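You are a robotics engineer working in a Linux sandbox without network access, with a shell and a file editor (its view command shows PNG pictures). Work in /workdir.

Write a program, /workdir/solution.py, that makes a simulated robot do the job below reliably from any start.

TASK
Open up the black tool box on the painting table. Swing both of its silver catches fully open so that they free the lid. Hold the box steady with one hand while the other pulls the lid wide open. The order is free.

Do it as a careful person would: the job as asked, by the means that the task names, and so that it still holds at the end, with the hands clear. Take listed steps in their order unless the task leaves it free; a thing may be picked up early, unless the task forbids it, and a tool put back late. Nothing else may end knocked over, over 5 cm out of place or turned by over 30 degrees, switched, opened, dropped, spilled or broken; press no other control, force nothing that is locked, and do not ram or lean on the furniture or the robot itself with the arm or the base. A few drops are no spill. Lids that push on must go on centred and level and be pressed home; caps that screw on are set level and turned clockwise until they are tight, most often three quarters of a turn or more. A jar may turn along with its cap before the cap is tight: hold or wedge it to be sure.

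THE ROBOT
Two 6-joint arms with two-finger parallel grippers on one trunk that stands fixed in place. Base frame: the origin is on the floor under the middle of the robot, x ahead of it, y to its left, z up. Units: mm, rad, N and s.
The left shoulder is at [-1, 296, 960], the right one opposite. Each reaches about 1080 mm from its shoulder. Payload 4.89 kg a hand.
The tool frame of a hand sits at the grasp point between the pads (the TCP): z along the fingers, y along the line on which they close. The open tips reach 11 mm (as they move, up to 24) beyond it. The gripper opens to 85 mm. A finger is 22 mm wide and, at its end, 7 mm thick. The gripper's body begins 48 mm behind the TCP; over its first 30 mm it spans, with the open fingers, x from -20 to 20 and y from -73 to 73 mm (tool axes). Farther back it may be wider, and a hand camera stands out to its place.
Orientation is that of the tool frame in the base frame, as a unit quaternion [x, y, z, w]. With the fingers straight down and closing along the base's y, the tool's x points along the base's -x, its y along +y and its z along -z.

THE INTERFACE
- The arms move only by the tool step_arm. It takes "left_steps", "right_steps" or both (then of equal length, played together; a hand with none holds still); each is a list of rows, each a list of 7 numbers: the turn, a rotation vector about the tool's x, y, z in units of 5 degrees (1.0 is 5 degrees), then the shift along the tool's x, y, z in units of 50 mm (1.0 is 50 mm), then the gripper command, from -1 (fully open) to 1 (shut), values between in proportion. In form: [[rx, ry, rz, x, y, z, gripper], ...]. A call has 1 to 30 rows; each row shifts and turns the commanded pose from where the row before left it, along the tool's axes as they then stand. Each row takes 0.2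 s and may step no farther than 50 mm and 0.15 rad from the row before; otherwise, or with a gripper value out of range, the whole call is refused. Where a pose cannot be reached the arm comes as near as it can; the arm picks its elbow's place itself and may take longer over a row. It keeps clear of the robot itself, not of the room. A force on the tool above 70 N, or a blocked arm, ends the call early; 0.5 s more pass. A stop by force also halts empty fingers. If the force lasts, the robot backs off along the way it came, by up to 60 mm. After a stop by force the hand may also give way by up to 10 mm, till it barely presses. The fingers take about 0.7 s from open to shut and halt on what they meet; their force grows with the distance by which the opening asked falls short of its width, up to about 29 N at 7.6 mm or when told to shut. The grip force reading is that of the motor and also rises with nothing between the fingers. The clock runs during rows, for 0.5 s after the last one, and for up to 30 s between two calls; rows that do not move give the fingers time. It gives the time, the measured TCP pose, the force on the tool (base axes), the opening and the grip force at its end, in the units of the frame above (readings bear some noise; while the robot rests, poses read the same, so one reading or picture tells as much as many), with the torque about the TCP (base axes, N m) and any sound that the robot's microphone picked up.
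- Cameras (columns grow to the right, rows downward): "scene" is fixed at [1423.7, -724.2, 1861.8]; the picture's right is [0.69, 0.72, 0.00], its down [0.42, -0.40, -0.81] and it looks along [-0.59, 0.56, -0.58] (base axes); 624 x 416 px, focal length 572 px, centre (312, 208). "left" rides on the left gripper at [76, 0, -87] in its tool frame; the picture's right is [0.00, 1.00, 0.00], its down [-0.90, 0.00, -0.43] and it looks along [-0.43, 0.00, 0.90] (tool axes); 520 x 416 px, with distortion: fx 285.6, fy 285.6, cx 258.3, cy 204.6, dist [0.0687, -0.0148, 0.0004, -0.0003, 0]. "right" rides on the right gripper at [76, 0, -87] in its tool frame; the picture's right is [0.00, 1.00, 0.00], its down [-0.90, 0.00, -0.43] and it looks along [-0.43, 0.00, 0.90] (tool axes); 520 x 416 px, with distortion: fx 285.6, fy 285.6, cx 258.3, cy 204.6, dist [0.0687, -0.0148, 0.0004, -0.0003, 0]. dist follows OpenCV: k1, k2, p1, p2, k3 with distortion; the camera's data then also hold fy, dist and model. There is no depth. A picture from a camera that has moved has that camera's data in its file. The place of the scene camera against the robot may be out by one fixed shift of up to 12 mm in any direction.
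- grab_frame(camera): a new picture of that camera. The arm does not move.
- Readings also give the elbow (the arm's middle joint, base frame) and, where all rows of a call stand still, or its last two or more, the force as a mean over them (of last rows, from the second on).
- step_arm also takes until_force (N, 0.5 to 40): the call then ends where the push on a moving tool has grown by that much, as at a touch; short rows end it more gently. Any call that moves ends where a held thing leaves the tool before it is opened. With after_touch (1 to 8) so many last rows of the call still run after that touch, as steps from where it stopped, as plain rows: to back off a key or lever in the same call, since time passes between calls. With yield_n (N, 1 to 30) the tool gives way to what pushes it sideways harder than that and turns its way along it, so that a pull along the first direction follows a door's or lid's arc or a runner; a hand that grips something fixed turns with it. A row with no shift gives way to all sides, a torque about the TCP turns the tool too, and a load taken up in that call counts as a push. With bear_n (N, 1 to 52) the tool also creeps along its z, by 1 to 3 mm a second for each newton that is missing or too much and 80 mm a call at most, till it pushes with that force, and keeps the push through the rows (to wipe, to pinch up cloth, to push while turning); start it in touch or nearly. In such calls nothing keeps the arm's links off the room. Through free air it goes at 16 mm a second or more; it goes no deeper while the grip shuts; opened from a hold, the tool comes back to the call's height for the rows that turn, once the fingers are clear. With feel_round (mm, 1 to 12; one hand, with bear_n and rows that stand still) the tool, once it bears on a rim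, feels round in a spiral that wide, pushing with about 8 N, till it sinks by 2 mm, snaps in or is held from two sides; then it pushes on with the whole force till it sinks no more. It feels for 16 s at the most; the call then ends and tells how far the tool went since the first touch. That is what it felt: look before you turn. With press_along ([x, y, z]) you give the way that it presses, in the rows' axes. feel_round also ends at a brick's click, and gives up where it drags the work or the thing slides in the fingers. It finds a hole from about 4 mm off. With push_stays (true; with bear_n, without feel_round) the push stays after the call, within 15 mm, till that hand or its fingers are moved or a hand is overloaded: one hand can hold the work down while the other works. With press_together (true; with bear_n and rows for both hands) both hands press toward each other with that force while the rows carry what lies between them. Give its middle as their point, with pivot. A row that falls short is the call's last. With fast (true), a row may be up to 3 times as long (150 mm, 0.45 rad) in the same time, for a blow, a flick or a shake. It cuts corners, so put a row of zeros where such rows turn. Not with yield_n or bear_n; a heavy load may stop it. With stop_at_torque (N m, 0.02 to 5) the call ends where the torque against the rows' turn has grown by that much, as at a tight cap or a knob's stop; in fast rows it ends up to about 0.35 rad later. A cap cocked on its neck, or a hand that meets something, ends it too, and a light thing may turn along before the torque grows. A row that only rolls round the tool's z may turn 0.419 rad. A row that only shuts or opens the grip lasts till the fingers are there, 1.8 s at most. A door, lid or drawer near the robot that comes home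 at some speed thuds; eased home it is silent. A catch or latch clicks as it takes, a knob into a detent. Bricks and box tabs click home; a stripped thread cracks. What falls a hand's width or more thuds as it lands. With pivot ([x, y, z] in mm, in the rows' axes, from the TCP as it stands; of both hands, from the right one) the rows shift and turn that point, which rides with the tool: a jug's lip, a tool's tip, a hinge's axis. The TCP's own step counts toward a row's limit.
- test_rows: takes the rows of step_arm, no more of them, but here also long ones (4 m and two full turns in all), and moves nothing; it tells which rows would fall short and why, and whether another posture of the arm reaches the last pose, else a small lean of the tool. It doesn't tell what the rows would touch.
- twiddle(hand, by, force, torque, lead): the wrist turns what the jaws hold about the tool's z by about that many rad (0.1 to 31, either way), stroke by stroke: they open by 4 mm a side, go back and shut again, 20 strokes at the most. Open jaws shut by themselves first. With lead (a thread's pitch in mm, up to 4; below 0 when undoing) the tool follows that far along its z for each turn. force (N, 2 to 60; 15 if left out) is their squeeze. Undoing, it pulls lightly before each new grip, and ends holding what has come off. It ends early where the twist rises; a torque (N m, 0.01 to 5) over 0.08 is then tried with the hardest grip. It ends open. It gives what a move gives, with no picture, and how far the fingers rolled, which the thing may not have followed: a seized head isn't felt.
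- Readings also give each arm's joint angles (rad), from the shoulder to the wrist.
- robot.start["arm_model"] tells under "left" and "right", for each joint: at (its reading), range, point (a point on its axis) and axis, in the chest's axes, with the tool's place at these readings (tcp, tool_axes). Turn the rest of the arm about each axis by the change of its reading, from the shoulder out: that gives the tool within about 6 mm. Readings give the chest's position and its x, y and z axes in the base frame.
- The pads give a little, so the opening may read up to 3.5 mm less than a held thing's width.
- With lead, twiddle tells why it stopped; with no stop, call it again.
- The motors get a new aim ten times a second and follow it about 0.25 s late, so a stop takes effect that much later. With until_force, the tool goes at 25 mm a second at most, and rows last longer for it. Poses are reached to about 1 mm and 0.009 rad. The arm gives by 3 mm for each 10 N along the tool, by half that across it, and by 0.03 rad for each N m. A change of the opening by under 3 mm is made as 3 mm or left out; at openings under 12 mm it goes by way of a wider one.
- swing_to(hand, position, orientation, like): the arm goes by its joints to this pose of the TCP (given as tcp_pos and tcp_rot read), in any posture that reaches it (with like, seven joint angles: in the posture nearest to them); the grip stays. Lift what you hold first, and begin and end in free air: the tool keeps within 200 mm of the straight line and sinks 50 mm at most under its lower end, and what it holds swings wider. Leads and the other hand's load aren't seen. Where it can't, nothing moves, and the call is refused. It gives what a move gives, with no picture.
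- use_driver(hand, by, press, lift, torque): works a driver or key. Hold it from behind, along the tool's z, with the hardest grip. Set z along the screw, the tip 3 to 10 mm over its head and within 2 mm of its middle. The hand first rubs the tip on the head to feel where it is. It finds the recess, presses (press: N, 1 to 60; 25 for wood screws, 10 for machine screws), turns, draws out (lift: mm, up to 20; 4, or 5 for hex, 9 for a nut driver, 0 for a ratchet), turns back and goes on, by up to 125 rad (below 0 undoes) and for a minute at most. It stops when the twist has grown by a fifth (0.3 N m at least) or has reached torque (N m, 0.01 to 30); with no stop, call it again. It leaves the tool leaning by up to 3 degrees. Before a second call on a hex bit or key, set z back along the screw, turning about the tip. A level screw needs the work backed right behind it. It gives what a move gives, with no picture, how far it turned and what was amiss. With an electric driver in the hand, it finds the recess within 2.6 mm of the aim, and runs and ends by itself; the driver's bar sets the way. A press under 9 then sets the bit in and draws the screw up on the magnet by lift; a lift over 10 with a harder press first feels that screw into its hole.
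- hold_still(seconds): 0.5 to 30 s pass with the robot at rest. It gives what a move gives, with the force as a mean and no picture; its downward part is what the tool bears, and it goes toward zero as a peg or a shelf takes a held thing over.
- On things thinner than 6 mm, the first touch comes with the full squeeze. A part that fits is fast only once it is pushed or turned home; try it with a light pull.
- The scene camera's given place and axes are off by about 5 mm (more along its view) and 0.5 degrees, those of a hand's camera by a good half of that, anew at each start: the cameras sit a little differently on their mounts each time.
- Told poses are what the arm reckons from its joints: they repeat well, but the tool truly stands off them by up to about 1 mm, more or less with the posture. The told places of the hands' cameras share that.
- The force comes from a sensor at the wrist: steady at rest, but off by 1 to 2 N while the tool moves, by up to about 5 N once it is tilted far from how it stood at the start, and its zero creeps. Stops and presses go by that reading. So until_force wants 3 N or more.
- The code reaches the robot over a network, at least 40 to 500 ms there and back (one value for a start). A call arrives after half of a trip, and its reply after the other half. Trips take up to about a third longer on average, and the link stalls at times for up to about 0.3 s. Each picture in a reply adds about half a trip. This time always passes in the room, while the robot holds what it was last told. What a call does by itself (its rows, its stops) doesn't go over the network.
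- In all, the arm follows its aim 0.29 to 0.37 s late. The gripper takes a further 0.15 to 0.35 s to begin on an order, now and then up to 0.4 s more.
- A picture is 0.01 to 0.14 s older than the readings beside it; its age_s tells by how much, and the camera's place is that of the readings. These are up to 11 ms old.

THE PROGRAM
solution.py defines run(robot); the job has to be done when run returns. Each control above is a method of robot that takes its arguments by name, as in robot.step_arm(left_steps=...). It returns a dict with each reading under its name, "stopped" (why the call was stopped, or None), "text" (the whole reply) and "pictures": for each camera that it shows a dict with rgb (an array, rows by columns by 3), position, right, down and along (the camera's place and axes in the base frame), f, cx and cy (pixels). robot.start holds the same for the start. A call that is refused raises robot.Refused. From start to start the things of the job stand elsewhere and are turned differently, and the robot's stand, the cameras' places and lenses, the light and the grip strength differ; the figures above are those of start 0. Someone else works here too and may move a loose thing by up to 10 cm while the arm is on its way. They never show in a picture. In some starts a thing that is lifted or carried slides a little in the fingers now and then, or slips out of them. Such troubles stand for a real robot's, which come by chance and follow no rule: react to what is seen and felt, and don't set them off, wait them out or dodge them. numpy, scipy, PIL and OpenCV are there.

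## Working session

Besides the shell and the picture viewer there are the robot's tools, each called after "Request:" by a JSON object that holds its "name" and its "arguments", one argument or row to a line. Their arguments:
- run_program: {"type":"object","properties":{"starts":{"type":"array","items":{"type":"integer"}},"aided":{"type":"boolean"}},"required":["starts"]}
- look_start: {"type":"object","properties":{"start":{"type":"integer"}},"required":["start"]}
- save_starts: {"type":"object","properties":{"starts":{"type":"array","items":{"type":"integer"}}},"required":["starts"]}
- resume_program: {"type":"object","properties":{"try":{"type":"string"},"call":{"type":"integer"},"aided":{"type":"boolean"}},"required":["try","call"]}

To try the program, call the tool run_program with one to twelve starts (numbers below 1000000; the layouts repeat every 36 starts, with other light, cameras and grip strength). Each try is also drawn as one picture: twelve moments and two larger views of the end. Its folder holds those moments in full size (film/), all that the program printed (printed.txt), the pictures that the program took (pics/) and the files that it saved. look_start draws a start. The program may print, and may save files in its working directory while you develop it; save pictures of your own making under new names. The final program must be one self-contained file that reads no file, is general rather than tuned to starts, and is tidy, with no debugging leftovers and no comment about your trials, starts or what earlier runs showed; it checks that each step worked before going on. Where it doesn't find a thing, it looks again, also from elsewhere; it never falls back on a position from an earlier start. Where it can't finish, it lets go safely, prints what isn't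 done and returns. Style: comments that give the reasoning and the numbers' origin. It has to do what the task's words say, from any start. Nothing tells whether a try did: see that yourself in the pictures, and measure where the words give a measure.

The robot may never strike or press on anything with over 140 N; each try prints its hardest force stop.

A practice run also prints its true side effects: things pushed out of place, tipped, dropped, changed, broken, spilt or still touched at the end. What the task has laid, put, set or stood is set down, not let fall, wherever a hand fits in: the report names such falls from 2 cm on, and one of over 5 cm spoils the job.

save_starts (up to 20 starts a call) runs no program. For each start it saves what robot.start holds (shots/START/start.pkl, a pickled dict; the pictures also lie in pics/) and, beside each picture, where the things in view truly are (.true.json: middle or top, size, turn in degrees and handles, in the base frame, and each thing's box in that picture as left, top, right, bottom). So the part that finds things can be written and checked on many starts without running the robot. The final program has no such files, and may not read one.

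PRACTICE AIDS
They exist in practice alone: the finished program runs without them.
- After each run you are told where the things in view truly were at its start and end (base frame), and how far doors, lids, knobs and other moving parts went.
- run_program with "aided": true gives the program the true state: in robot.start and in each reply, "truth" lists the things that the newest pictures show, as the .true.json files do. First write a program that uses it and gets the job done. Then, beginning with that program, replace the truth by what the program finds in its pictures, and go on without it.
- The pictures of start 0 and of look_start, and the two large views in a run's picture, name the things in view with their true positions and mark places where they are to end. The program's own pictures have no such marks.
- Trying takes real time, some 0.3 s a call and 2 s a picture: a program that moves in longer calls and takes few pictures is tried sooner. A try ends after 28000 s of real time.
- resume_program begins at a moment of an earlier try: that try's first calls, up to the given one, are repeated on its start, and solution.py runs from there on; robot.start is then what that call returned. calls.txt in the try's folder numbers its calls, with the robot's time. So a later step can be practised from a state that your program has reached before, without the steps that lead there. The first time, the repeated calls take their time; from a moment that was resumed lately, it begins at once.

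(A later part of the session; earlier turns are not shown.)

```bash
cd /workdir && ls && ls src dev && wc -l src/*.py && cat src/0_head.py src/a_model.py
```

```text
dev
pics
runs
shots
solution.py
src
src_v1
start0
summ.py
dev:
aided.sh
base.py
build.py
cam.py
e1.py
kin.py
logs.py
mont.py
reach.py
t.py
util.py
why.py
x_aided.py
x_catch.py
x_dbg.py
x_e1.py
x_eyes.py
x_lid.py

src:
0_head.py
a_model.py
b_moves.py
c_plan.py
d_arms.py
e_views.py
f_job.py
   11 src/0_head.py
  238 src/a_model.py
  228 src/b_moves.py
  197 src/c_plan.py
   85 src/d_arms.py
   31 src/e_views.py
  254 src/f_job.py
 1044 total
"""Open the black tool box: both catches, then the lid, with the other hand holding the box."""
import functools
import itertools
from collections import namedtuple
from dataclasses import dataclass, replace

import cv2
import numpy as np
from scipy.spatial.distance import cdist
from scipy.spatial.transform import Rotation

# --------------------------------------------------------------------------------------
# Frames. Lengths are in mm, forces in N, and angles in degrees except for joint angles.
# --------------------------------------------------------------------------------------
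HANDS = ("left", "right")
OTHER = {"left": "right", "right": "left"}
X, Y, Z = np.eye(3)


def unit(v):
    v = np.asarray(v, float)
    return v / np.linalg.norm(v, axis=-1, keepdims=True)


def dot(a, b):
    return np.sum(a * b, axis=-1)


def spin(axis, degrees):
    return Rotation.from_rotvec(unit(axis) * np.radians(degrees)).as_matrix()


def pose(axes=np.eye(3), place=(0, 0, 0)):
    T = np.eye(4)
    T[:3, :3], T[:3, 3] = axes, place
    return T


def shifted(T, by):
    return pose(place=by) @ T


def carry(T, points):
    return np.asarray(points, float) @ T[:3, :3].T + T[:3, 3]


def axes_from(z, x):
    """Tool axes with the fingers along z and the camera's side as near to x as can be."""
    z = unit(z)
    y = unit(np.cross(z, x))
    return np.column_stack([np.cross(y, z), y, z])


# --------------------------------------------------------------------------------------
# The tool box, in its own frame: origin on the table under its middle, x along its length,
# y toward the catches, z up. The sizes were measured with the fingertips and hand cameras.
# --------------------------------------------------------------------------------------
TABLE_Z = 880.0
# The table's near edge lies 525 to 580 mm ahead of the robot, depending on how that is stood.
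TABLE_EDGE = 580.0
HALF_LENGTH, HALF_WIDTH, RIM_Z, LID_TOP_Z = 230.0, 100.0, 163.5, 219.5
WALL = 4.0
HINGE = np.array([0.0, -106.0, 164.0])
LID_OPEN, TOPPLE = 105.0, 72.0
HANDLE_Z, HANDLE_RADIUS = 227.0, 11.0
CATCH_X = (-129.0, 129.0)
CATCH_PIVOT = np.array([0.0, 104.5, 128.0])
CATCH_OPEN = 70.0
TAB = np.array([0.0, 117.0, 193.0])
LIP_Y = 106.0


def hinged(point, degrees):
    R = spin(X, degrees)
    return pose(R, point - R @ point)


def lid_at(degrees):
    return hinged(HINGE, degrees)


def catch_at(x, degrees):
    return shifted(hinged(CATCH_PIVOT, -degrees), x * X)


def box_frame(x, y, heading, z=TABLE_Z):
    return pose(spin(Z, heading), (x, y, z))


def offset(a, b):
    """How far two places of the box lie apart: of its middle in mm, and its turn in degrees."""
    d = np.linalg.inv(a) @ b
    return np.hypot(d[0, 3], d[1, 3]), np.degrees(np.arctan2(d[1, 0], d[0, 0]))


def corner_shift(a, b):
    shift, turn = offset(a, b)
    return shift + HALF_LENGTH * np.radians(abs(turn))


def gap_to_block(points, low, high):
    """Signed distance from points to an upright block."""
    out = np.abs(points - np.add(low, high) / 2) - np.subtract(high, low) / 2
    return np.linalg.norm(np.maximum(out, 0), axis=-1) + np.minimum(out.max(axis=-1), 0)


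def gap_to_body(points):
    return gap_to_block(points, (-HALF_LENGTH, -HALF_WIDTH, 0), (HALF_LENGTH, HALF_WIDTH, RIM_Z))


def gap_to_lid(points, degrees):
    """Rows of points, each against the lid at its own angle."""
    a = np.radians(np.reshape(degrees, (-1, 1)))
    y, z = points[..., 1] - HINGE[1], points[..., 2] - HINGE[2]
    y, z = y * np.cos(a) + z * np.sin(a) + HINGE[1], z * np.cos(a) - y * np.sin(a) + HINGE[2]
    # The lid's walls lean inward by 5 mm over its height.
    lean = np.clip((z - RIM_Z) / (LID_TOP_Z - RIM_Z), 0, 1) * 5
    p = np.stack([np.abs(points[..., 0]) + lean, np.abs(y) + lean, z], axis=-1)
    shell = gap_to_block(p, (-HALF_LENGTH, -HALF_WIDTH, RIM_Z), (HALF_LENGTH, HALF_WIDTH, LID_TOP_Z))
    bar = np.stack([np.maximum(p[..., 0] - 90, 0), y, z - HANDLE_Z], axis=-1)
    return np.minimum(shell, np.linalg.norm(bar, axis=-1) - HANDLE_RADIUS)


def gap_to_catch(points, x, degrees):
    return gap_to_block(carry(np.linalg.inv(catch_at(x, degrees)), points),
                        (-24, 103, 124), (24, 125, 195))


def gap_to_room(points, box):
    """Distance to the table, what lies on it, and the post between the arms.

    Near the box there are only flat things (dishes and sponges, under 40 mm). The drill, the
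    bottle and the like (up to 270 mm) stand on the far part of the table, over 280 mm from the box.
    """
    local = carry(np.linalg.inv(box), points)
    height = local[..., 2]
    away = np.hypot(np.maximum(np.abs(local[..., 0]) - HALF_LENGTH, 0),
                    np.maximum(np.abs(local[..., 1]) - HALF_WIDTH, 0))
    tall = np.maximum(height - 270, np.maximum(280 - away, 850 - points[..., 0]))
    post = np.hypot(points[..., 0] + 65, points[..., 1]) - 35
    flat = np.maximum(height - 45, 880 - points[..., 0])
    return np.min([height - 15, flat, tall, post], axis=0)


# --------------------------------------------------------------------------------------
# The arms. Link lengths and joint ranges are those of robot.start["arm_model"]; the left
# arm is the mirror image of the right one. All of these take stacks of poses or postures.
# --------------------------------------------------------------------------------------
ARM_BASE = np.array([60.0, -420.0, 960.0])
UPPER_ARM, FOREARM, WRIST_SIDE, WRIST_DROP, WRIST_TO_TCP = 425.0, 392.0, 134.0, 100.0, 242.0
MIRROR = {"right": np.array([1.0, 1.0, 1.0]), "left": np.array([1.0, -1.0, 1.0])}
# The joint ranges, narrowed so that neither the elbow nor the wrist is ever stretched straight.
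JOINT_LOW = np.array([-1.6, -1.0, 0.24, -1.14, 0.24, -3.05])
JOINT_HIGH = np.array([1.6, 1.8, 2.7, 4.75, 2.9, 3.05])


def arm_plane(heading):
    flat = np.zeros_like(heading)
    return (np.stack([np.cos(heading), np.sin(heading), flat], axis=-1),
            np.stack([-np.sin(heading), np.cos(heading), flat], axis=-1))


def skeleton(hand, q):
    """The tool's poses, and balls (centres, radii) that fill the arm's links."""
    q = np.atleast_2d(q)
    out, side = arm_plane(q[:, 0])
    sin, cos = lambda a: np.sin(a)[:, None], lambda a: np.cos(a)[:, None]
    elbow = ARM_BASE + UPPER_ARM * (sin(q[:, 1]) * out + cos(q[:, 1]) * Z)
    wrist1 = elbow + FOREARM * (sin(q[:, 1] + q[:, 2]) * out + cos(q[:, 1] + q[:, 2]) * Z)
    wrist2 = wrist1 + WRIST_SIDE * side
    tilt = q[:, 1] + q[:, 2] - q[:, 3]
    link = cos(tilt) * out - sin(tilt) * Z
    wrist3 = wrist2 + WRIST_DROP * link
    z = (-sin(tilt) * out - cos(tilt) * Z) * sin(q[:, 4]) + side * cos(q[:, 4])
    x = -link * cos(q[:, 5]) - np.cross(z, link) * sin(q[:, 5])
    links = ((ARM_BASE + 138 * side, elbow + 138 * side, 56, 7),
             (elbow - 10 * side, elbow + 150 * side, 62, 3),
             (elbow + 7 * side, wrist1 + 7 * side, 45, 9),
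             (wrist1 - 28 * side, wrist2, 48, 4),
             (wrist2 - 25 * link, wrist3, 47, 4),
             (wrist3 - 25 * z, wrist3 + 100 * z, 44, 4))
    centres = np.stack([a + (b - a) * s for a, b, _, n in links for s in np.linspace(0, 1, n)], axis=1)
    radii = np.concatenate([[r] * n for _, _, r, n in links])
    m = MIRROR[hand]
    T = np.tile(np.eye(4), (len(q), 1, 1))
    T[:, :3, 0], T[:, :3, 1], T[:, :3, 2] = x * m, np.cross(z * m, x * m), z * m
    T[:, :3, 3] = (wrist3 + WRIST_TO_TCP * z) * m
    return T, centres * m, radii


def postures(hand, T):
    """Joint angles (elbow up, wrist as at the start) and the slack to the nearest joint limit."""
    T = np.reshape(T, (-1, 4, 4))
    x, z, place = (T[:, :3, i] * MIRROR[hand] for i in (0, 2, 3))
    wrist3 = place - WRIST_TO_TCP * z - ARM_BASE
    radius = np.maximum(np.hypot(wrist3[:, 0], wrist3[:, 1]), WRIST_SIDE)
    heading = np.arctan2(wrist3[:, 1], wrist3[:, 0]) - np.arcsin(WRIST_SIDE / radius)
    out, side = arm_plane(heading)
    tilt = np.arctan2(-dot(z, out), -z[:, 2])
    link = np.cos(tilt)[:, None] * out - np.sin(tilt)[:, None] * Z
    wrist1 = wrist3 - WRIST_DROP * link
    ahead, up = dot(wrist1, out), wrist1[:, 2]
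    bend = np.arccos(np.clip((ahead ** 2 + up ** 2 - UPPER_ARM ** 2 - FOREARM ** 2)
                             / (2 * UPPER_ARM * FOREARM), -1, 1))
    lift = np.arctan2(ahead, up) - np.arctan2(FOREARM * np.sin(bend), UPPER_ARM + FOREARM * np.cos(bend))
    q = np.stack([heading, lift, bend, (lift + bend - tilt + 1.34) % (2 * np.pi) - 1.34,
                  np.arccos(np.clip(dot(z, side), -1, 1)),
                  np.arctan2(-dot(x, np.cross(z, link)), -dot(x, link))], axis=-1)
    return q, np.minimum(q - JOINT_LOW, JOINT_HIGH - q).min(axis=-1)


def tip_reach(opening):
    """How far the tips stand beyond the TCP: they ride on 57.5 mm links, from 11 mm when open."""
    return np.sqrt(57.5 ** 2 - (opening / 2 - 5.5) ** 2) - 33


@functools.lru_cache(maxsize=None)
def hand_balls(opening):
    """Balls (x, y, z, radius) that fill the gripper and its camera. The pads come first."""
    pad, tip = opening / 2, tip_reach(opening)
    knuckle = (55 + 7 * opening / 85, -63 - 24 * opening / 85)
    quarter = ((8, pad + 4, tip - 3, 3.5), (7, pad + 4.5, tip - 14, 4.5), (6.5, pad + 5.5, tip - 27, 5.5),
               (13, pad + 8, tip - 44, 7), (7, pad + 26, tip - 51, 7), (7, pad + 16, tip - 42, 7),
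               (13, pad / 2 + 10, tip / 2 - 61, 8), (5, *knuckle, 10),
               (6, (pad + 26 + knuckle[0]) / 2, (tip - 51 + knuckle[1]) / 2, 8))
    balls = [(sx * x, sy * y, z, r) for x, y, z, r in quarter for sx in (1, -1) for sy in (1, -1)]
    balls += [(0, 18, -70, 22), (0, -18, -70, 22), (0, 0, -112, 40),
              (84, 0, -100, 28), (52, 0, -125, 22), (-47, 0, -112, 22)]
    return np.array(balls)


# The balls of arm_balls, by part.
PADS, GRIPPER, LINKS = slice(0, 12), slice(0, 42), slice(42, None)
UPPER_LINKS, BELOW_SHOULDER, BULK = slice(42, 61), np.r_[0:42, 49:73], np.r_[0, 36:42, 50:73]


def arm_balls(hand, q, opening):
    """Centres and radii of the balls of gripper and arm, for each posture."""
    T, centres, radii = skeleton(hand, q)
    grip = np.array([hand_balls(round(float(w))) for w in np.broadcast_to(opening, len(T))])
    placed = np.einsum("nij,nkj->nki", T[:, :3, :3], grip[..., :3]) + T[:, None, :3, 3]
    return np.concatenate([placed, centres], axis=1), np.concatenate([grip[0, :, 3], radii])


def gap_between(a, b):
    """The least distance between two sets of balls, over all their postures."""
    (ca, ra), (cb, rb) = a, b
    return float((cdist(ca.reshape(-1, 3), cb.reshape(-1, 3))
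                  - np.tile(ra, len(ca))[:, None] - np.tile(rb, len(cb))).min())
```

```bash
cd /workdir && cat src/b_moves.py src/c_plan.py
```

```text
# --------------------------------------------------------------------------------------
# Manoeuvres, in the box's frame. Each comes in many variants of the hand's lean and roll;
# keys() gives the poses by which the planner judges a variant. The first key is where the
# hand waits and takes its last look, and the last key is where it is clear of the box again.
# --------------------------------------------------------------------------------------
Key = namedtuple("Key", "pose opening lid touch", defaults=(0.0, 0.0, ""))
STAND_OFF = 55.0


def arc(first, last, step):
    """Values from just after the first up to the last."""
    return np.linspace(first, last, int(abs(last - first) / step) + 2)[1:]


# The lid is eased to just short of its stop, where its weight holds it.
LAST_SWING = (*arc(60, 98, 2.5), *arc(98, LID_OPEN - 1, 1))


def backed(T, by):
    return shifted(T, -by * T[:3, 2])


def fingertip(axes, point, toward):
    """The pose that puts the foremost spot of the shut fingertips (22 by 14 mm) at a point."""
    side = np.clip(axes.T @ toward / 0.15, -1, 1)
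    return pose(axes, point - axes @ (11 * side[0], 7 * side[1], tip_reach(0)))


def leaning_axes(leans, headings, rolls):
    """Fingers that point down, leaning by each amount toward each side, with each roll."""
    for lean in leans:
        for heading in np.arange(headings if lean else 1) * 360 / headings:
            for roll in np.arange(rolls) * 360 / rolls:
                yield lean, spin(Z, heading) @ spin(Y, 180 - lean) @ spin(Z, roll)


@dataclass(eq=False)
class LidPress:
    """Shut fingertips bear on the closed lid. The empty box would tip over as a catch is pulled."""
    axes: np.ndarray
    spot: np.ndarray
    cost: float

    @classmethod
    def variants(cls, x):
        # Behind the handle the press has the longest lever against tipping forward.
        return [cls(axes, np.array([along, across, LID_TOP_Z]),
                    lean / 90 + abs(along - x) / 500 + (across + 50) / 300)
                for lean, axes in leaning_axes((0, 25, 40, 55), 8, 6)
                for along in (-130, -50, 50, 130) for across in (-50, 45) if abs(along - x) < 200]

    def at(self, height):
        return fingertip(self.axes, self.spot + height * Z, -Z)

    def keys(self):
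        return [Key(self.at(STAND_OFF)), Key(self.at(0), touch="lid"), Key(self.at(STAND_OFF))]


@dataclass(eq=False)
class CatchStroke:
    """Shut fingertips drag a catch off its keeper by its top, then push it down from behind."""
    axes: np.ndarray
    x: float
    cost: float
    SNAPPED, FREED = 12.0, 45.0

    @classmethod
    def variants(cls, x):
        return [cls(axes, x, lean / 90) for lean, axes in leaning_axes((0, 12, 22, 32, 42, 52), 16, 12)]

    def on_tab(self, degrees, height=0.0):
        return fingertip(self.axes, carry(catch_at(self.x, degrees), TAB) + height * Z, -Z)

    def behind(self, degrees, height=0.0):
        # 58 mm from the pivot is 8 mm inside the circle of the catch's hook.
        point = carry(catch_at(self.x, degrees), CATCH_PIVOT + 58 * Z) + height * Z
        return fingertip(self.axes, point, catch_at(0, 55)[:3, 1])

    def keys(self):
        poses = [self.on_tab(0), self.on_tab(self.FREED), self.behind(37), self.behind(56), self.behind(78)]
        return [Key(self.on_tab(0, STAND_OFF)), *(Key(T, touch="catch") for T in poses),
                Key(self.behind(70, 100))]


@dataclass(eq=False)
class RimHold:
    """Shut fingertips brace a wall till the lid stands ajar, then bear down on the bare rim.

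    The body is too wide for the jaws, and the closed lid covers all of its rim.
    """
    axes: np.ndarray
    spot: np.ndarray
    inward: np.ndarray
    ajar: float
    cost: float

    @classmethod
    def variants(cls):
        spots = [((s * HALF_LENGTH, y), -s * X) for s in (1, -1) for y in (72, 35, -5)]
        spots += [((s * 195, HALF_WIDTH), -Y) for s in (1, -1)]
        found = []
        for (place, inward), yaw, dip, roll, gap in itertools.product(
                spots, range(-56, 57, 14), (8, 16, 26, 36), (0, 90, 180, 270), (44, 60)):
            z = spin(Z, yaw) @ inward * np.cos(np.radians(dip)) - Z * np.sin(np.radians(dip))
            ajar = np.degrees(np.arctan2(gap, place[1] - HINGE[1]))
            found.append(cls(axes_from(z, Z) @ spin(Z, roll), np.array([*place, RIM_Z]), inward, ajar,
                             abs(yaw) / 100 + abs(dip - 16) / 50 + 0.4 * bool(roll) + ajar / 12))
        return found

    def at_wall(self, depth):
        # 14 mm under the rim the wall stands at its full width, and the lid passes the fingers.
        return fingertip(self.axes, self.spot - 14 * Z + depth * self.inward, self.inward)

    def on_rim(self, height, depth=0.0):
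        # The fingers cross the rim's inner edge 13 mm behind their tips.
        return backed(fingertip(self.axes, self.spot + (WALL + depth) * self.inward + height * Z, -Z), -13)

    def keys(self):
        return [Key(self.at_wall(-STAND_OFF)), Key(self.at_wall(0), touch="body"),
                Key(self.on_rim(6, -30), lid=self.ajar), Key(self.on_rim(6), lid=self.ajar, touch="body"),
                *(Key(self.on_rim(0), lid=self.ajar + more, touch="body") for more in (0, 20, 40)),
                Key(self.on_rim(25, -STAND_OFF - 20), lid=LID_OPEN)]


@dataclass(eq=False)
class HandleGrip:
    """The jaws take the bar on the lid and turn with it.

    The bar lies close on the lid, so the hand can lean far along it, but hardly across it.
    """
    grip: np.ndarray
    up: np.ndarray
    lids: tuple
    cost: float
    OPENING, HELD = 46.0, (17.0, 27.0)

    @classmethod
    def variants(cls, lids):
        found = []
        for along, lean, tilt, roll in itertools.product(
                (-50, -25, 0, 25, 50), range(-60, 61, 5), (-7, 0, 7), (0, 180)):
            axes, up = spin(X, tilt) @ spin(Y, 180 - lean) @ spin(Z, roll), spin(X, tilt) @ Z
            # The pads reach as far round the bar as the lid lets them: to 2 mm above it.
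            corner = (11 * np.clip(-axes[2, 0] / 0.15, -1, 1), 0, tip_reach(2 * HANDLE_RADIUS))
            point = (along, 0, HANDLE_Z) - (HANDLE_Z - LID_TOP_Z - 2 - 18 * abs(up[1])) * up
            found.append(cls(pose(axes, point - axes @ corner), up, lids,
                             0.6 * (lean / 60) ** 2 + abs(tilt) / 10 + abs(along) / 200))
        return found

    def at(self, degrees, height=0.0):
        return lid_at(degrees) @ shifted(self.grip, height * self.up)

    def legs(self, ajar):
        return [[Key(self.at(a), 0, a) for a in angles]
                for angles in (arc(0, ajar, 1.2), arc(ajar, 60, 2.5), LAST_SWING)]

    def way_out(self, degrees):
        return Key(self.at(degrees, STAND_OFF if degrees < TOPPLE else 36), self.OPENING, degrees)

    def keys(self):
        first, last = self.lids[0], self.lids[-1]
        return [self.way_out(first),
                *(Key(self.at(a), self.OPENING if a in (first, last) else 22, a, "lid") for a in self.lids),
                self.way_out(last)]


@dataclass(eq=False)
class LipLift:
    """From the front, one fingertip lifts the lid by its lip and then goes under its edge.

    As the lid rises, its front wall leans over between the jaws. They pinch it before the lid's
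    weight passes over the hinge.
    """
    along: float
    yaw: float
    dips: tuple
    roll: float
    cost: float
    PINCH_AT, PINCHED, HELD = 60.0, 11.0, (2.5, 25.0)
    SEATED, INSIDE, DEEP = 7.0, 16.0, 28.0

    @classmethod
    def variants(cls):
        dips = ((4, -8, 15), (12, -8, 15), (12, 0, 15), (18, 0, 15), (18, 0, 28))
        return [cls(along, yaw, dip, roll,
                    abs(yaw) / 60 + abs(along) / 100 + dip[0] / 60 + (dip[1] + 8) / 20 + (dip[2] - 15) / 50)
                for along, yaw, dip, roll in itertools.product((-18, 0, 18), range(-45, 46, 5), dips, (0, 180))]

    def opening(self, degrees):
        # Wide enough for the wall where it passes the upper fingertip, with 10 mm to spare.
        return float(np.interp(degrees, (15, 30, 45, 55, self.PINCH_AT), (83, 70, 48, 34, 30)))

    def at(self, degrees, depth, opening, drop=0.0):
        """The lower pad lies under the edge of the lid, its tip so deep behind the lip."""
        # The wall stands a little lower than the lip. The tip passes that step only if it points
        # down by 15 degrees more than the lid does.
        dip = np.interp(degrees, (8, 25, self.PINCH_AT, LID_OPEN), (23, *self.dips))
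        level, span = spin(X, dip), LIP_Y - HALF_WIDTH + WALL
        axes = level @ spin(Z, self.yaw) @ np.column_stack([X, Z, -Y])
        corner = (-11 * np.clip(self.yaw / 10, -1, 1), -opening / 2, tip_reach(opening))
        edge = carry(lid_at(degrees), (self.along, HALF_WIDTH - WALL, HINGE[2]))
        tip = edge + level @ (0, span - depth, span * min(np.sin(np.radians(degrees - dip)), 0) - drop)
        return pose(axes @ spin(Z, self.roll), tip - axes @ corner)

    def under(self, degrees, depth, drop=0.0):
        wide = self.opening(degrees)
        return Key(self.at(degrees, depth, wide, drop), wide, degrees, "body lid")

    def legs(self, ajar):
        # From 4.5 degrees on, the gap over the rim has room for the finger.
        return [[self.under(a, np.interp(a, (4.5, 8), (self.SEATED, self.INSIDE))) for a in arc(0, ajar, 1)],
                [*(self.under(a, np.interp(a, (25, 45), (self.INSIDE, self.DEEP))) for a in arc(ajar, self.PINCH_AT, 2.5)),
                 *[Key(self.at(self.PINCH_AT, self.DEEP, self.PINCHED), 0, self.PINCH_AT)] * 5],
                [Key(self.at(a, self.DEEP, self.PINCHED), 0, a) for a in LAST_SWING]]

    def way_out(self, degrees):
        if degrees < TOPPLE:
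            return self.under(degrees, -STAND_OFF, 6)._replace(touch="")
        return Key(self.at(degrees, -STAND_OFF, 40, 14), 40, degrees)

    def keys(self):
        return [self.way_out(0), self.under(0, 6, 6), self.under(8, self.INSIDE), self.under(25, self.INSIDE),
                self.under(45, self.DEEP), self.under(self.PINCH_AT, self.DEEP),
                *(Key(self.at(a, self.DEEP, self.PINCHED), self.PINCHED, a, "body lid")
                  for a in (self.PINCH_AT, 75, 90, LID_OPEN)),
                self.way_out(LID_OPEN)]


# --------------------------------------------------------------------------------------
# Planning: which hand does what, in which variant, and how it gets there.
# --------------------------------------------------------------------------------------
@dataclass
class Scene:
    """What is believed of the box."""
    box: np.ndarray
    lid: float = 0.0
    catches: tuple = (0.0, 0.0)


def gap_to_box(points, lid, catches):
    gaps = [gap_to_body(points), gap_to_lid(points, lid)]
    return np.min(gaps + [gap_to_catch(points, x, a) for x, a in zip(CATCH_X, catches)], axis=0)


def gripper_gaps(keys, catches):
    """For each key, the gripper's distance to the box, but for the pads to what they are to touch."""
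    balls = np.array([hand_balls(round(k.opening)) for k in keys])
    T = np.array([k.pose for k in keys])
    points = np.einsum("nij,nkj->nki", T[:, :3, :3], balls[..., :3]) + T[:, None, :3, 3]
    parts = [("body", gap_to_body(points)), ("lid", gap_to_lid(points, [k.lid for k in keys]))]
    parts += [("catch", gap_to_catch(points, x, a)) for x, a in zip(CATCH_X, catches)]
    for name, gaps in parts:
        gaps[np.array([name in k.touch for k in keys]), PADS] = np.inf
    return np.min([gaps - balls[..., 3] for _, gaps in parts], axis=(0, 2))


def arm_gaps(hand, q, opening, scene, lid):
    """The balls of each posture, and their least distance to anything but the box, or the
    links' to the box."""
    centres, radii = arm_balls(hand, q, opening)
    links = carry(np.linalg.inv(scene.box), centres[:, LINKS])
    own = np.linalg.norm(centres[:, 36:42, None] - centres[:, None, UPPER_LINKS], axis=-1)
    gaps = (gap_to_box(links, lid, scene.catches) - radii[LINKS],
            (gap_to_room(centres, scene.box) - radii)[:, BELOW_SHOULDER],
            (own - radii[36:42, None] - radii[UPPER_LINKS]).min(axis=-1) + 5)
    return centres, radii, np.min([g.min(axis=-1) for g in gaps], axis=0)


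class Family:
    """The variants of a manoeuvre in which the gripper keeps clear of the box."""

    def __init__(self, variants, catches, nearest=0.0):
        self.nearest = nearest
        keys = [v.keys() for v in variants]
        gap = gripper_gaps([k for ks in keys for k in ks], catches).reshape(len(keys), -1).min(axis=1)
        kept = np.flatnonzero(gap > 3)
        self.variants = [variants[i] for i in kept]
        self.merit = np.minimum(gap[kept], 9) / 6 - [v.cost for v in self.variants]
        self.poses = np.array([[k.pose for k in keys[i]] for i in kept])
        self.openings = np.array([k.opening for k in keys[0]])
        self.lids = np.array([[k.lid for k in keys[i]] for i in kept])

    def options(self, hand, scene):
        """The variants that this arm can carry out, best first."""
        n = len(self.openings)
        poses = scene.box @ self.poses
        q, slack = postures(hand, poses)
        q, slack = q.reshape(-1, n, 6), slack.reshape(-1, n).min(axis=1)
        # A joint that jumps between two keys has wrapped round, or passes a singular posture.
        smooth = np.abs(np.diff(q, axis=1)).max(axis=(1, 2)) < 0.9
        kept = np.flatnonzero(smooth & (slack > 0.05) & (poses[:, 1, 0, 3] > self.nearest))
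        if not len(kept):
            return []
        centres, radii, gaps = arm_gaps(hand, q[kept].reshape(-1, 6), np.tile(self.openings, len(kept)),
                                        scene, self.lids[kept])
        found = [Option(hand, self.variants[i], self.merit[i] + min(slack[i], 0.35) * 5 + min(gap, 40) / 25,
                        q[i], (balls, radii))
                 for i, balls, gap in zip(kept, centres.reshape(len(kept), n, -1, 3), gaps.reshape(-1, n).min(axis=1))
                 if gap > 10]
        return sorted(found, key=lambda o: -o.merit)


# Hands high and wide apart, fingers down.
PARKED = np.array([-0.25, -0.15, 1.05, 0.9, np.pi / 2, 0.0])
Option = namedtuple("Option", "hand how merit q balls")
Plan = namedtuple("Plan", "merit worker holder")


def best_pair(working, holding, scene):
    """The best way to share a step between the hands, or None."""
    best = None
    for hand in HANDS:
        workers = working.options(hand, scene)
        holders = holding.options(OTHER[hand], scene) if workers else []
        if not holders:
            continue
        radii = holders[0].balls[1][BULK]
        rough = np.array([b.balls[0][1, BULK] for b in holders]).reshape(-1, 3)
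        for a in workers:
            if best and a.merit + holders[0].merit <= best.merit:
                break
            # A quick test with a part of the balls spares the full one for most pairs.
            gaps = np.min([(cdist(rough, c[BULK]) - radii).min(axis=1) for c in a.balls[0][1::2]], axis=0)
            for i in np.flatnonzero((gaps.reshape(len(holders), -1) - radii).min(axis=1) > 35):
                b = holders[i]
                if best and a.merit + b.merit <= best.merit:
                    break
                gap = gap_between(a.balls, b.balls)
                merit = a.merit + b.merit - max(70 - gap, 0) / 50
                if gap > 35 and (best is None or merit > best.merit):
                    best = Plan(merit, a, b)
    return best


def route(hand, start, goal, opening, scene, other):
    """Postures that lead from start to goal, clear of everything and of the other arm's balls."""
    def gaps(q):
        centres, radii, gap = arm_gaps(hand, q, opening, scene, scene.lid)
        gripper = carry(np.linalg.inv(scene.box), centres[:, GRIPPER])
        to_box = gap_to_box(gripper, scene.lid, scene.catches) - radii[GRIPPER]
        to_other = (cdist(centres.reshape(-1, 3), other[0][0]) - other[1]).min(axis=1).reshape(len(q), -1) - radii
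        return np.min([gap, to_box.min(axis=1), to_other.min(axis=1) - 15], axis=0)

    def line(a, b):
        return np.linspace(a, b, int(np.abs(b - a).max() / 0.04) + 2)

    at_start, at_goal = gaps(np.array([start, goal])) - 3
    rng = np.random.default_rng(0)
    for attempt in range(600):
        # Straight at first, then by way of one or two postures farther and farther off that line.
        shares = np.sort(rng.uniform(0, 1, (min(attempt, 1 + attempt % 2), 1)), axis=0)
        stops = start + shares * (goal - start) + rng.normal(0, min(0.15 + attempt / 250, 0.8), (len(shares), 6))
        stops = [start, *np.clip(stops, JOINT_LOW + 0.1, JOINT_HIGH - 0.1), goal]
        q = np.concatenate([line(a, b) for a, b in zip(stops, stops[1:])])
        # 45 mm is wanted, less only near an end that lies nearer to something.
        wanted = np.minimum(at_start + 40 * np.abs(q - start).max(axis=1), at_goal + 40 * np.abs(q - goal).max(axis=1))
        wanted = np.minimum(wanted, 45 if attempt < 300 else 25)
        if np.all(gaps(q[::5]) >= wanted[::5]) and np.all(gaps(q) >= wanted):
            return q
    return None


def around(box):
    """A place, and those at which a box may well land when it is slid there."""
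    return [box, *(shifted(box, 4 * X) @ pose(spin(Z, turn)) for turn in (-2, 2))]


class Planner:
    def __init__(self):
        swung = (CATCH_OPEN, CATCH_OPEN)
        self.strokes = [Family(CatchStroke.variants(x), swung) for x in CATCH_X]
        # A press beyond the table's edge would tip the box off it.
        self.presses = [Family(LidPress.variants(x), (0, 0), TABLE_EDGE + 20) for x in CATCH_X]
        self.lifts = [Family(HandleGrip.variants((0, 15, 30, 45, 60, 75, 90, LID_OPEN)), swung),
                      Family(LipLift.variants(), swung)]
        self.holds = Family(RimHold.variants(), swung)
        self.carries = Family(HandleGrip.variants((0,)), (0, 0))

    def catch(self, index, scene):
        return best_pair(self.strokes[index], self.presses[index], scene)

    def lid(self, box):
        scene = Scene(box, 0.0, (CATCH_OPEN, CATCH_OPEN))
        plans = [best_pair(lifts, self.holds, scene) for lifts in self.lifts]
        return max(filter(None, plans), key=lambda p: p.merit, default=None)

    def slide(self, scene, target):
        """The best grip on the handle that serves both where the box is and where it is to go."""
        found = []
        for hand in HANDS:
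            parked = arm_balls(OTHER[hand], PARKED, 0)
            there = {o.how: o for o in self.carries.options(hand, replace(scene, box=target))}
            found += [(min(o.merit, there[o.how].merit), o) for o in self.carries.options(hand, scene)
                      if o.how in there and np.abs(o.q - there[o.how].q).max() < 0.9
                      and min(gap_between(parked, p.balls) for p in (o, there[o.how])) > 35]
        return max(found, key=lambda f: f[0], default=(0, None))[1]

    def place_for_catches(self, scene, rest):
        """The place nearest to the resting place at which the shut catches are well in reach."""
        shut = [i for i in (0, 1) if scene.catches[i] < CATCH_OPEN]
        # The box's middle stays 85 mm within the table's edge.
        for x, aside in itertools.product(arc(rest[0, 3], TABLE_EDGE + 85, 22), (0, -40, 40)):
            box = shifted(rest, (x - rest[0, 3], aside, 0))
            plans = (self.catch(i, replace(scene, box=near)) for near in around(box) for i in shut)
            if all(p and p.merit > 5.5 for p in plans) and self.slide(scene, box):
                return box
        return None

    def resting_place(self, home):
        """Where the lid is opened and the box stays: its own place, unless the arms can't share
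        the work there. Then it is the least bit aside, well within 5 cm and 30 degrees."""
        shifts = ((0, 0), (-28, 0), (-20, 20), (-20, -20), (0, 28), (0, -28))
        nudges = sorted(itertools.product(shifts, (0, -7, 7, -13, 13, -19, 19)),
                        key=lambda n: np.hypot(*n[0]) / 28 + abs(n[1]) / 10)
        best = -np.inf, home
        for shift, turn in nudges:
            box = shifted(home, (*shift, 0)) @ pose(spin(Z, turn))
            plans = list(itertools.takewhile(bool, map(self.lid, around(box))))
            if len(plans) == 3:
                return box
            if plans and plans[0].merit + len(plans) > best[0]:
                best = plans[0].merit + len(plans), box
        return best[1]
```

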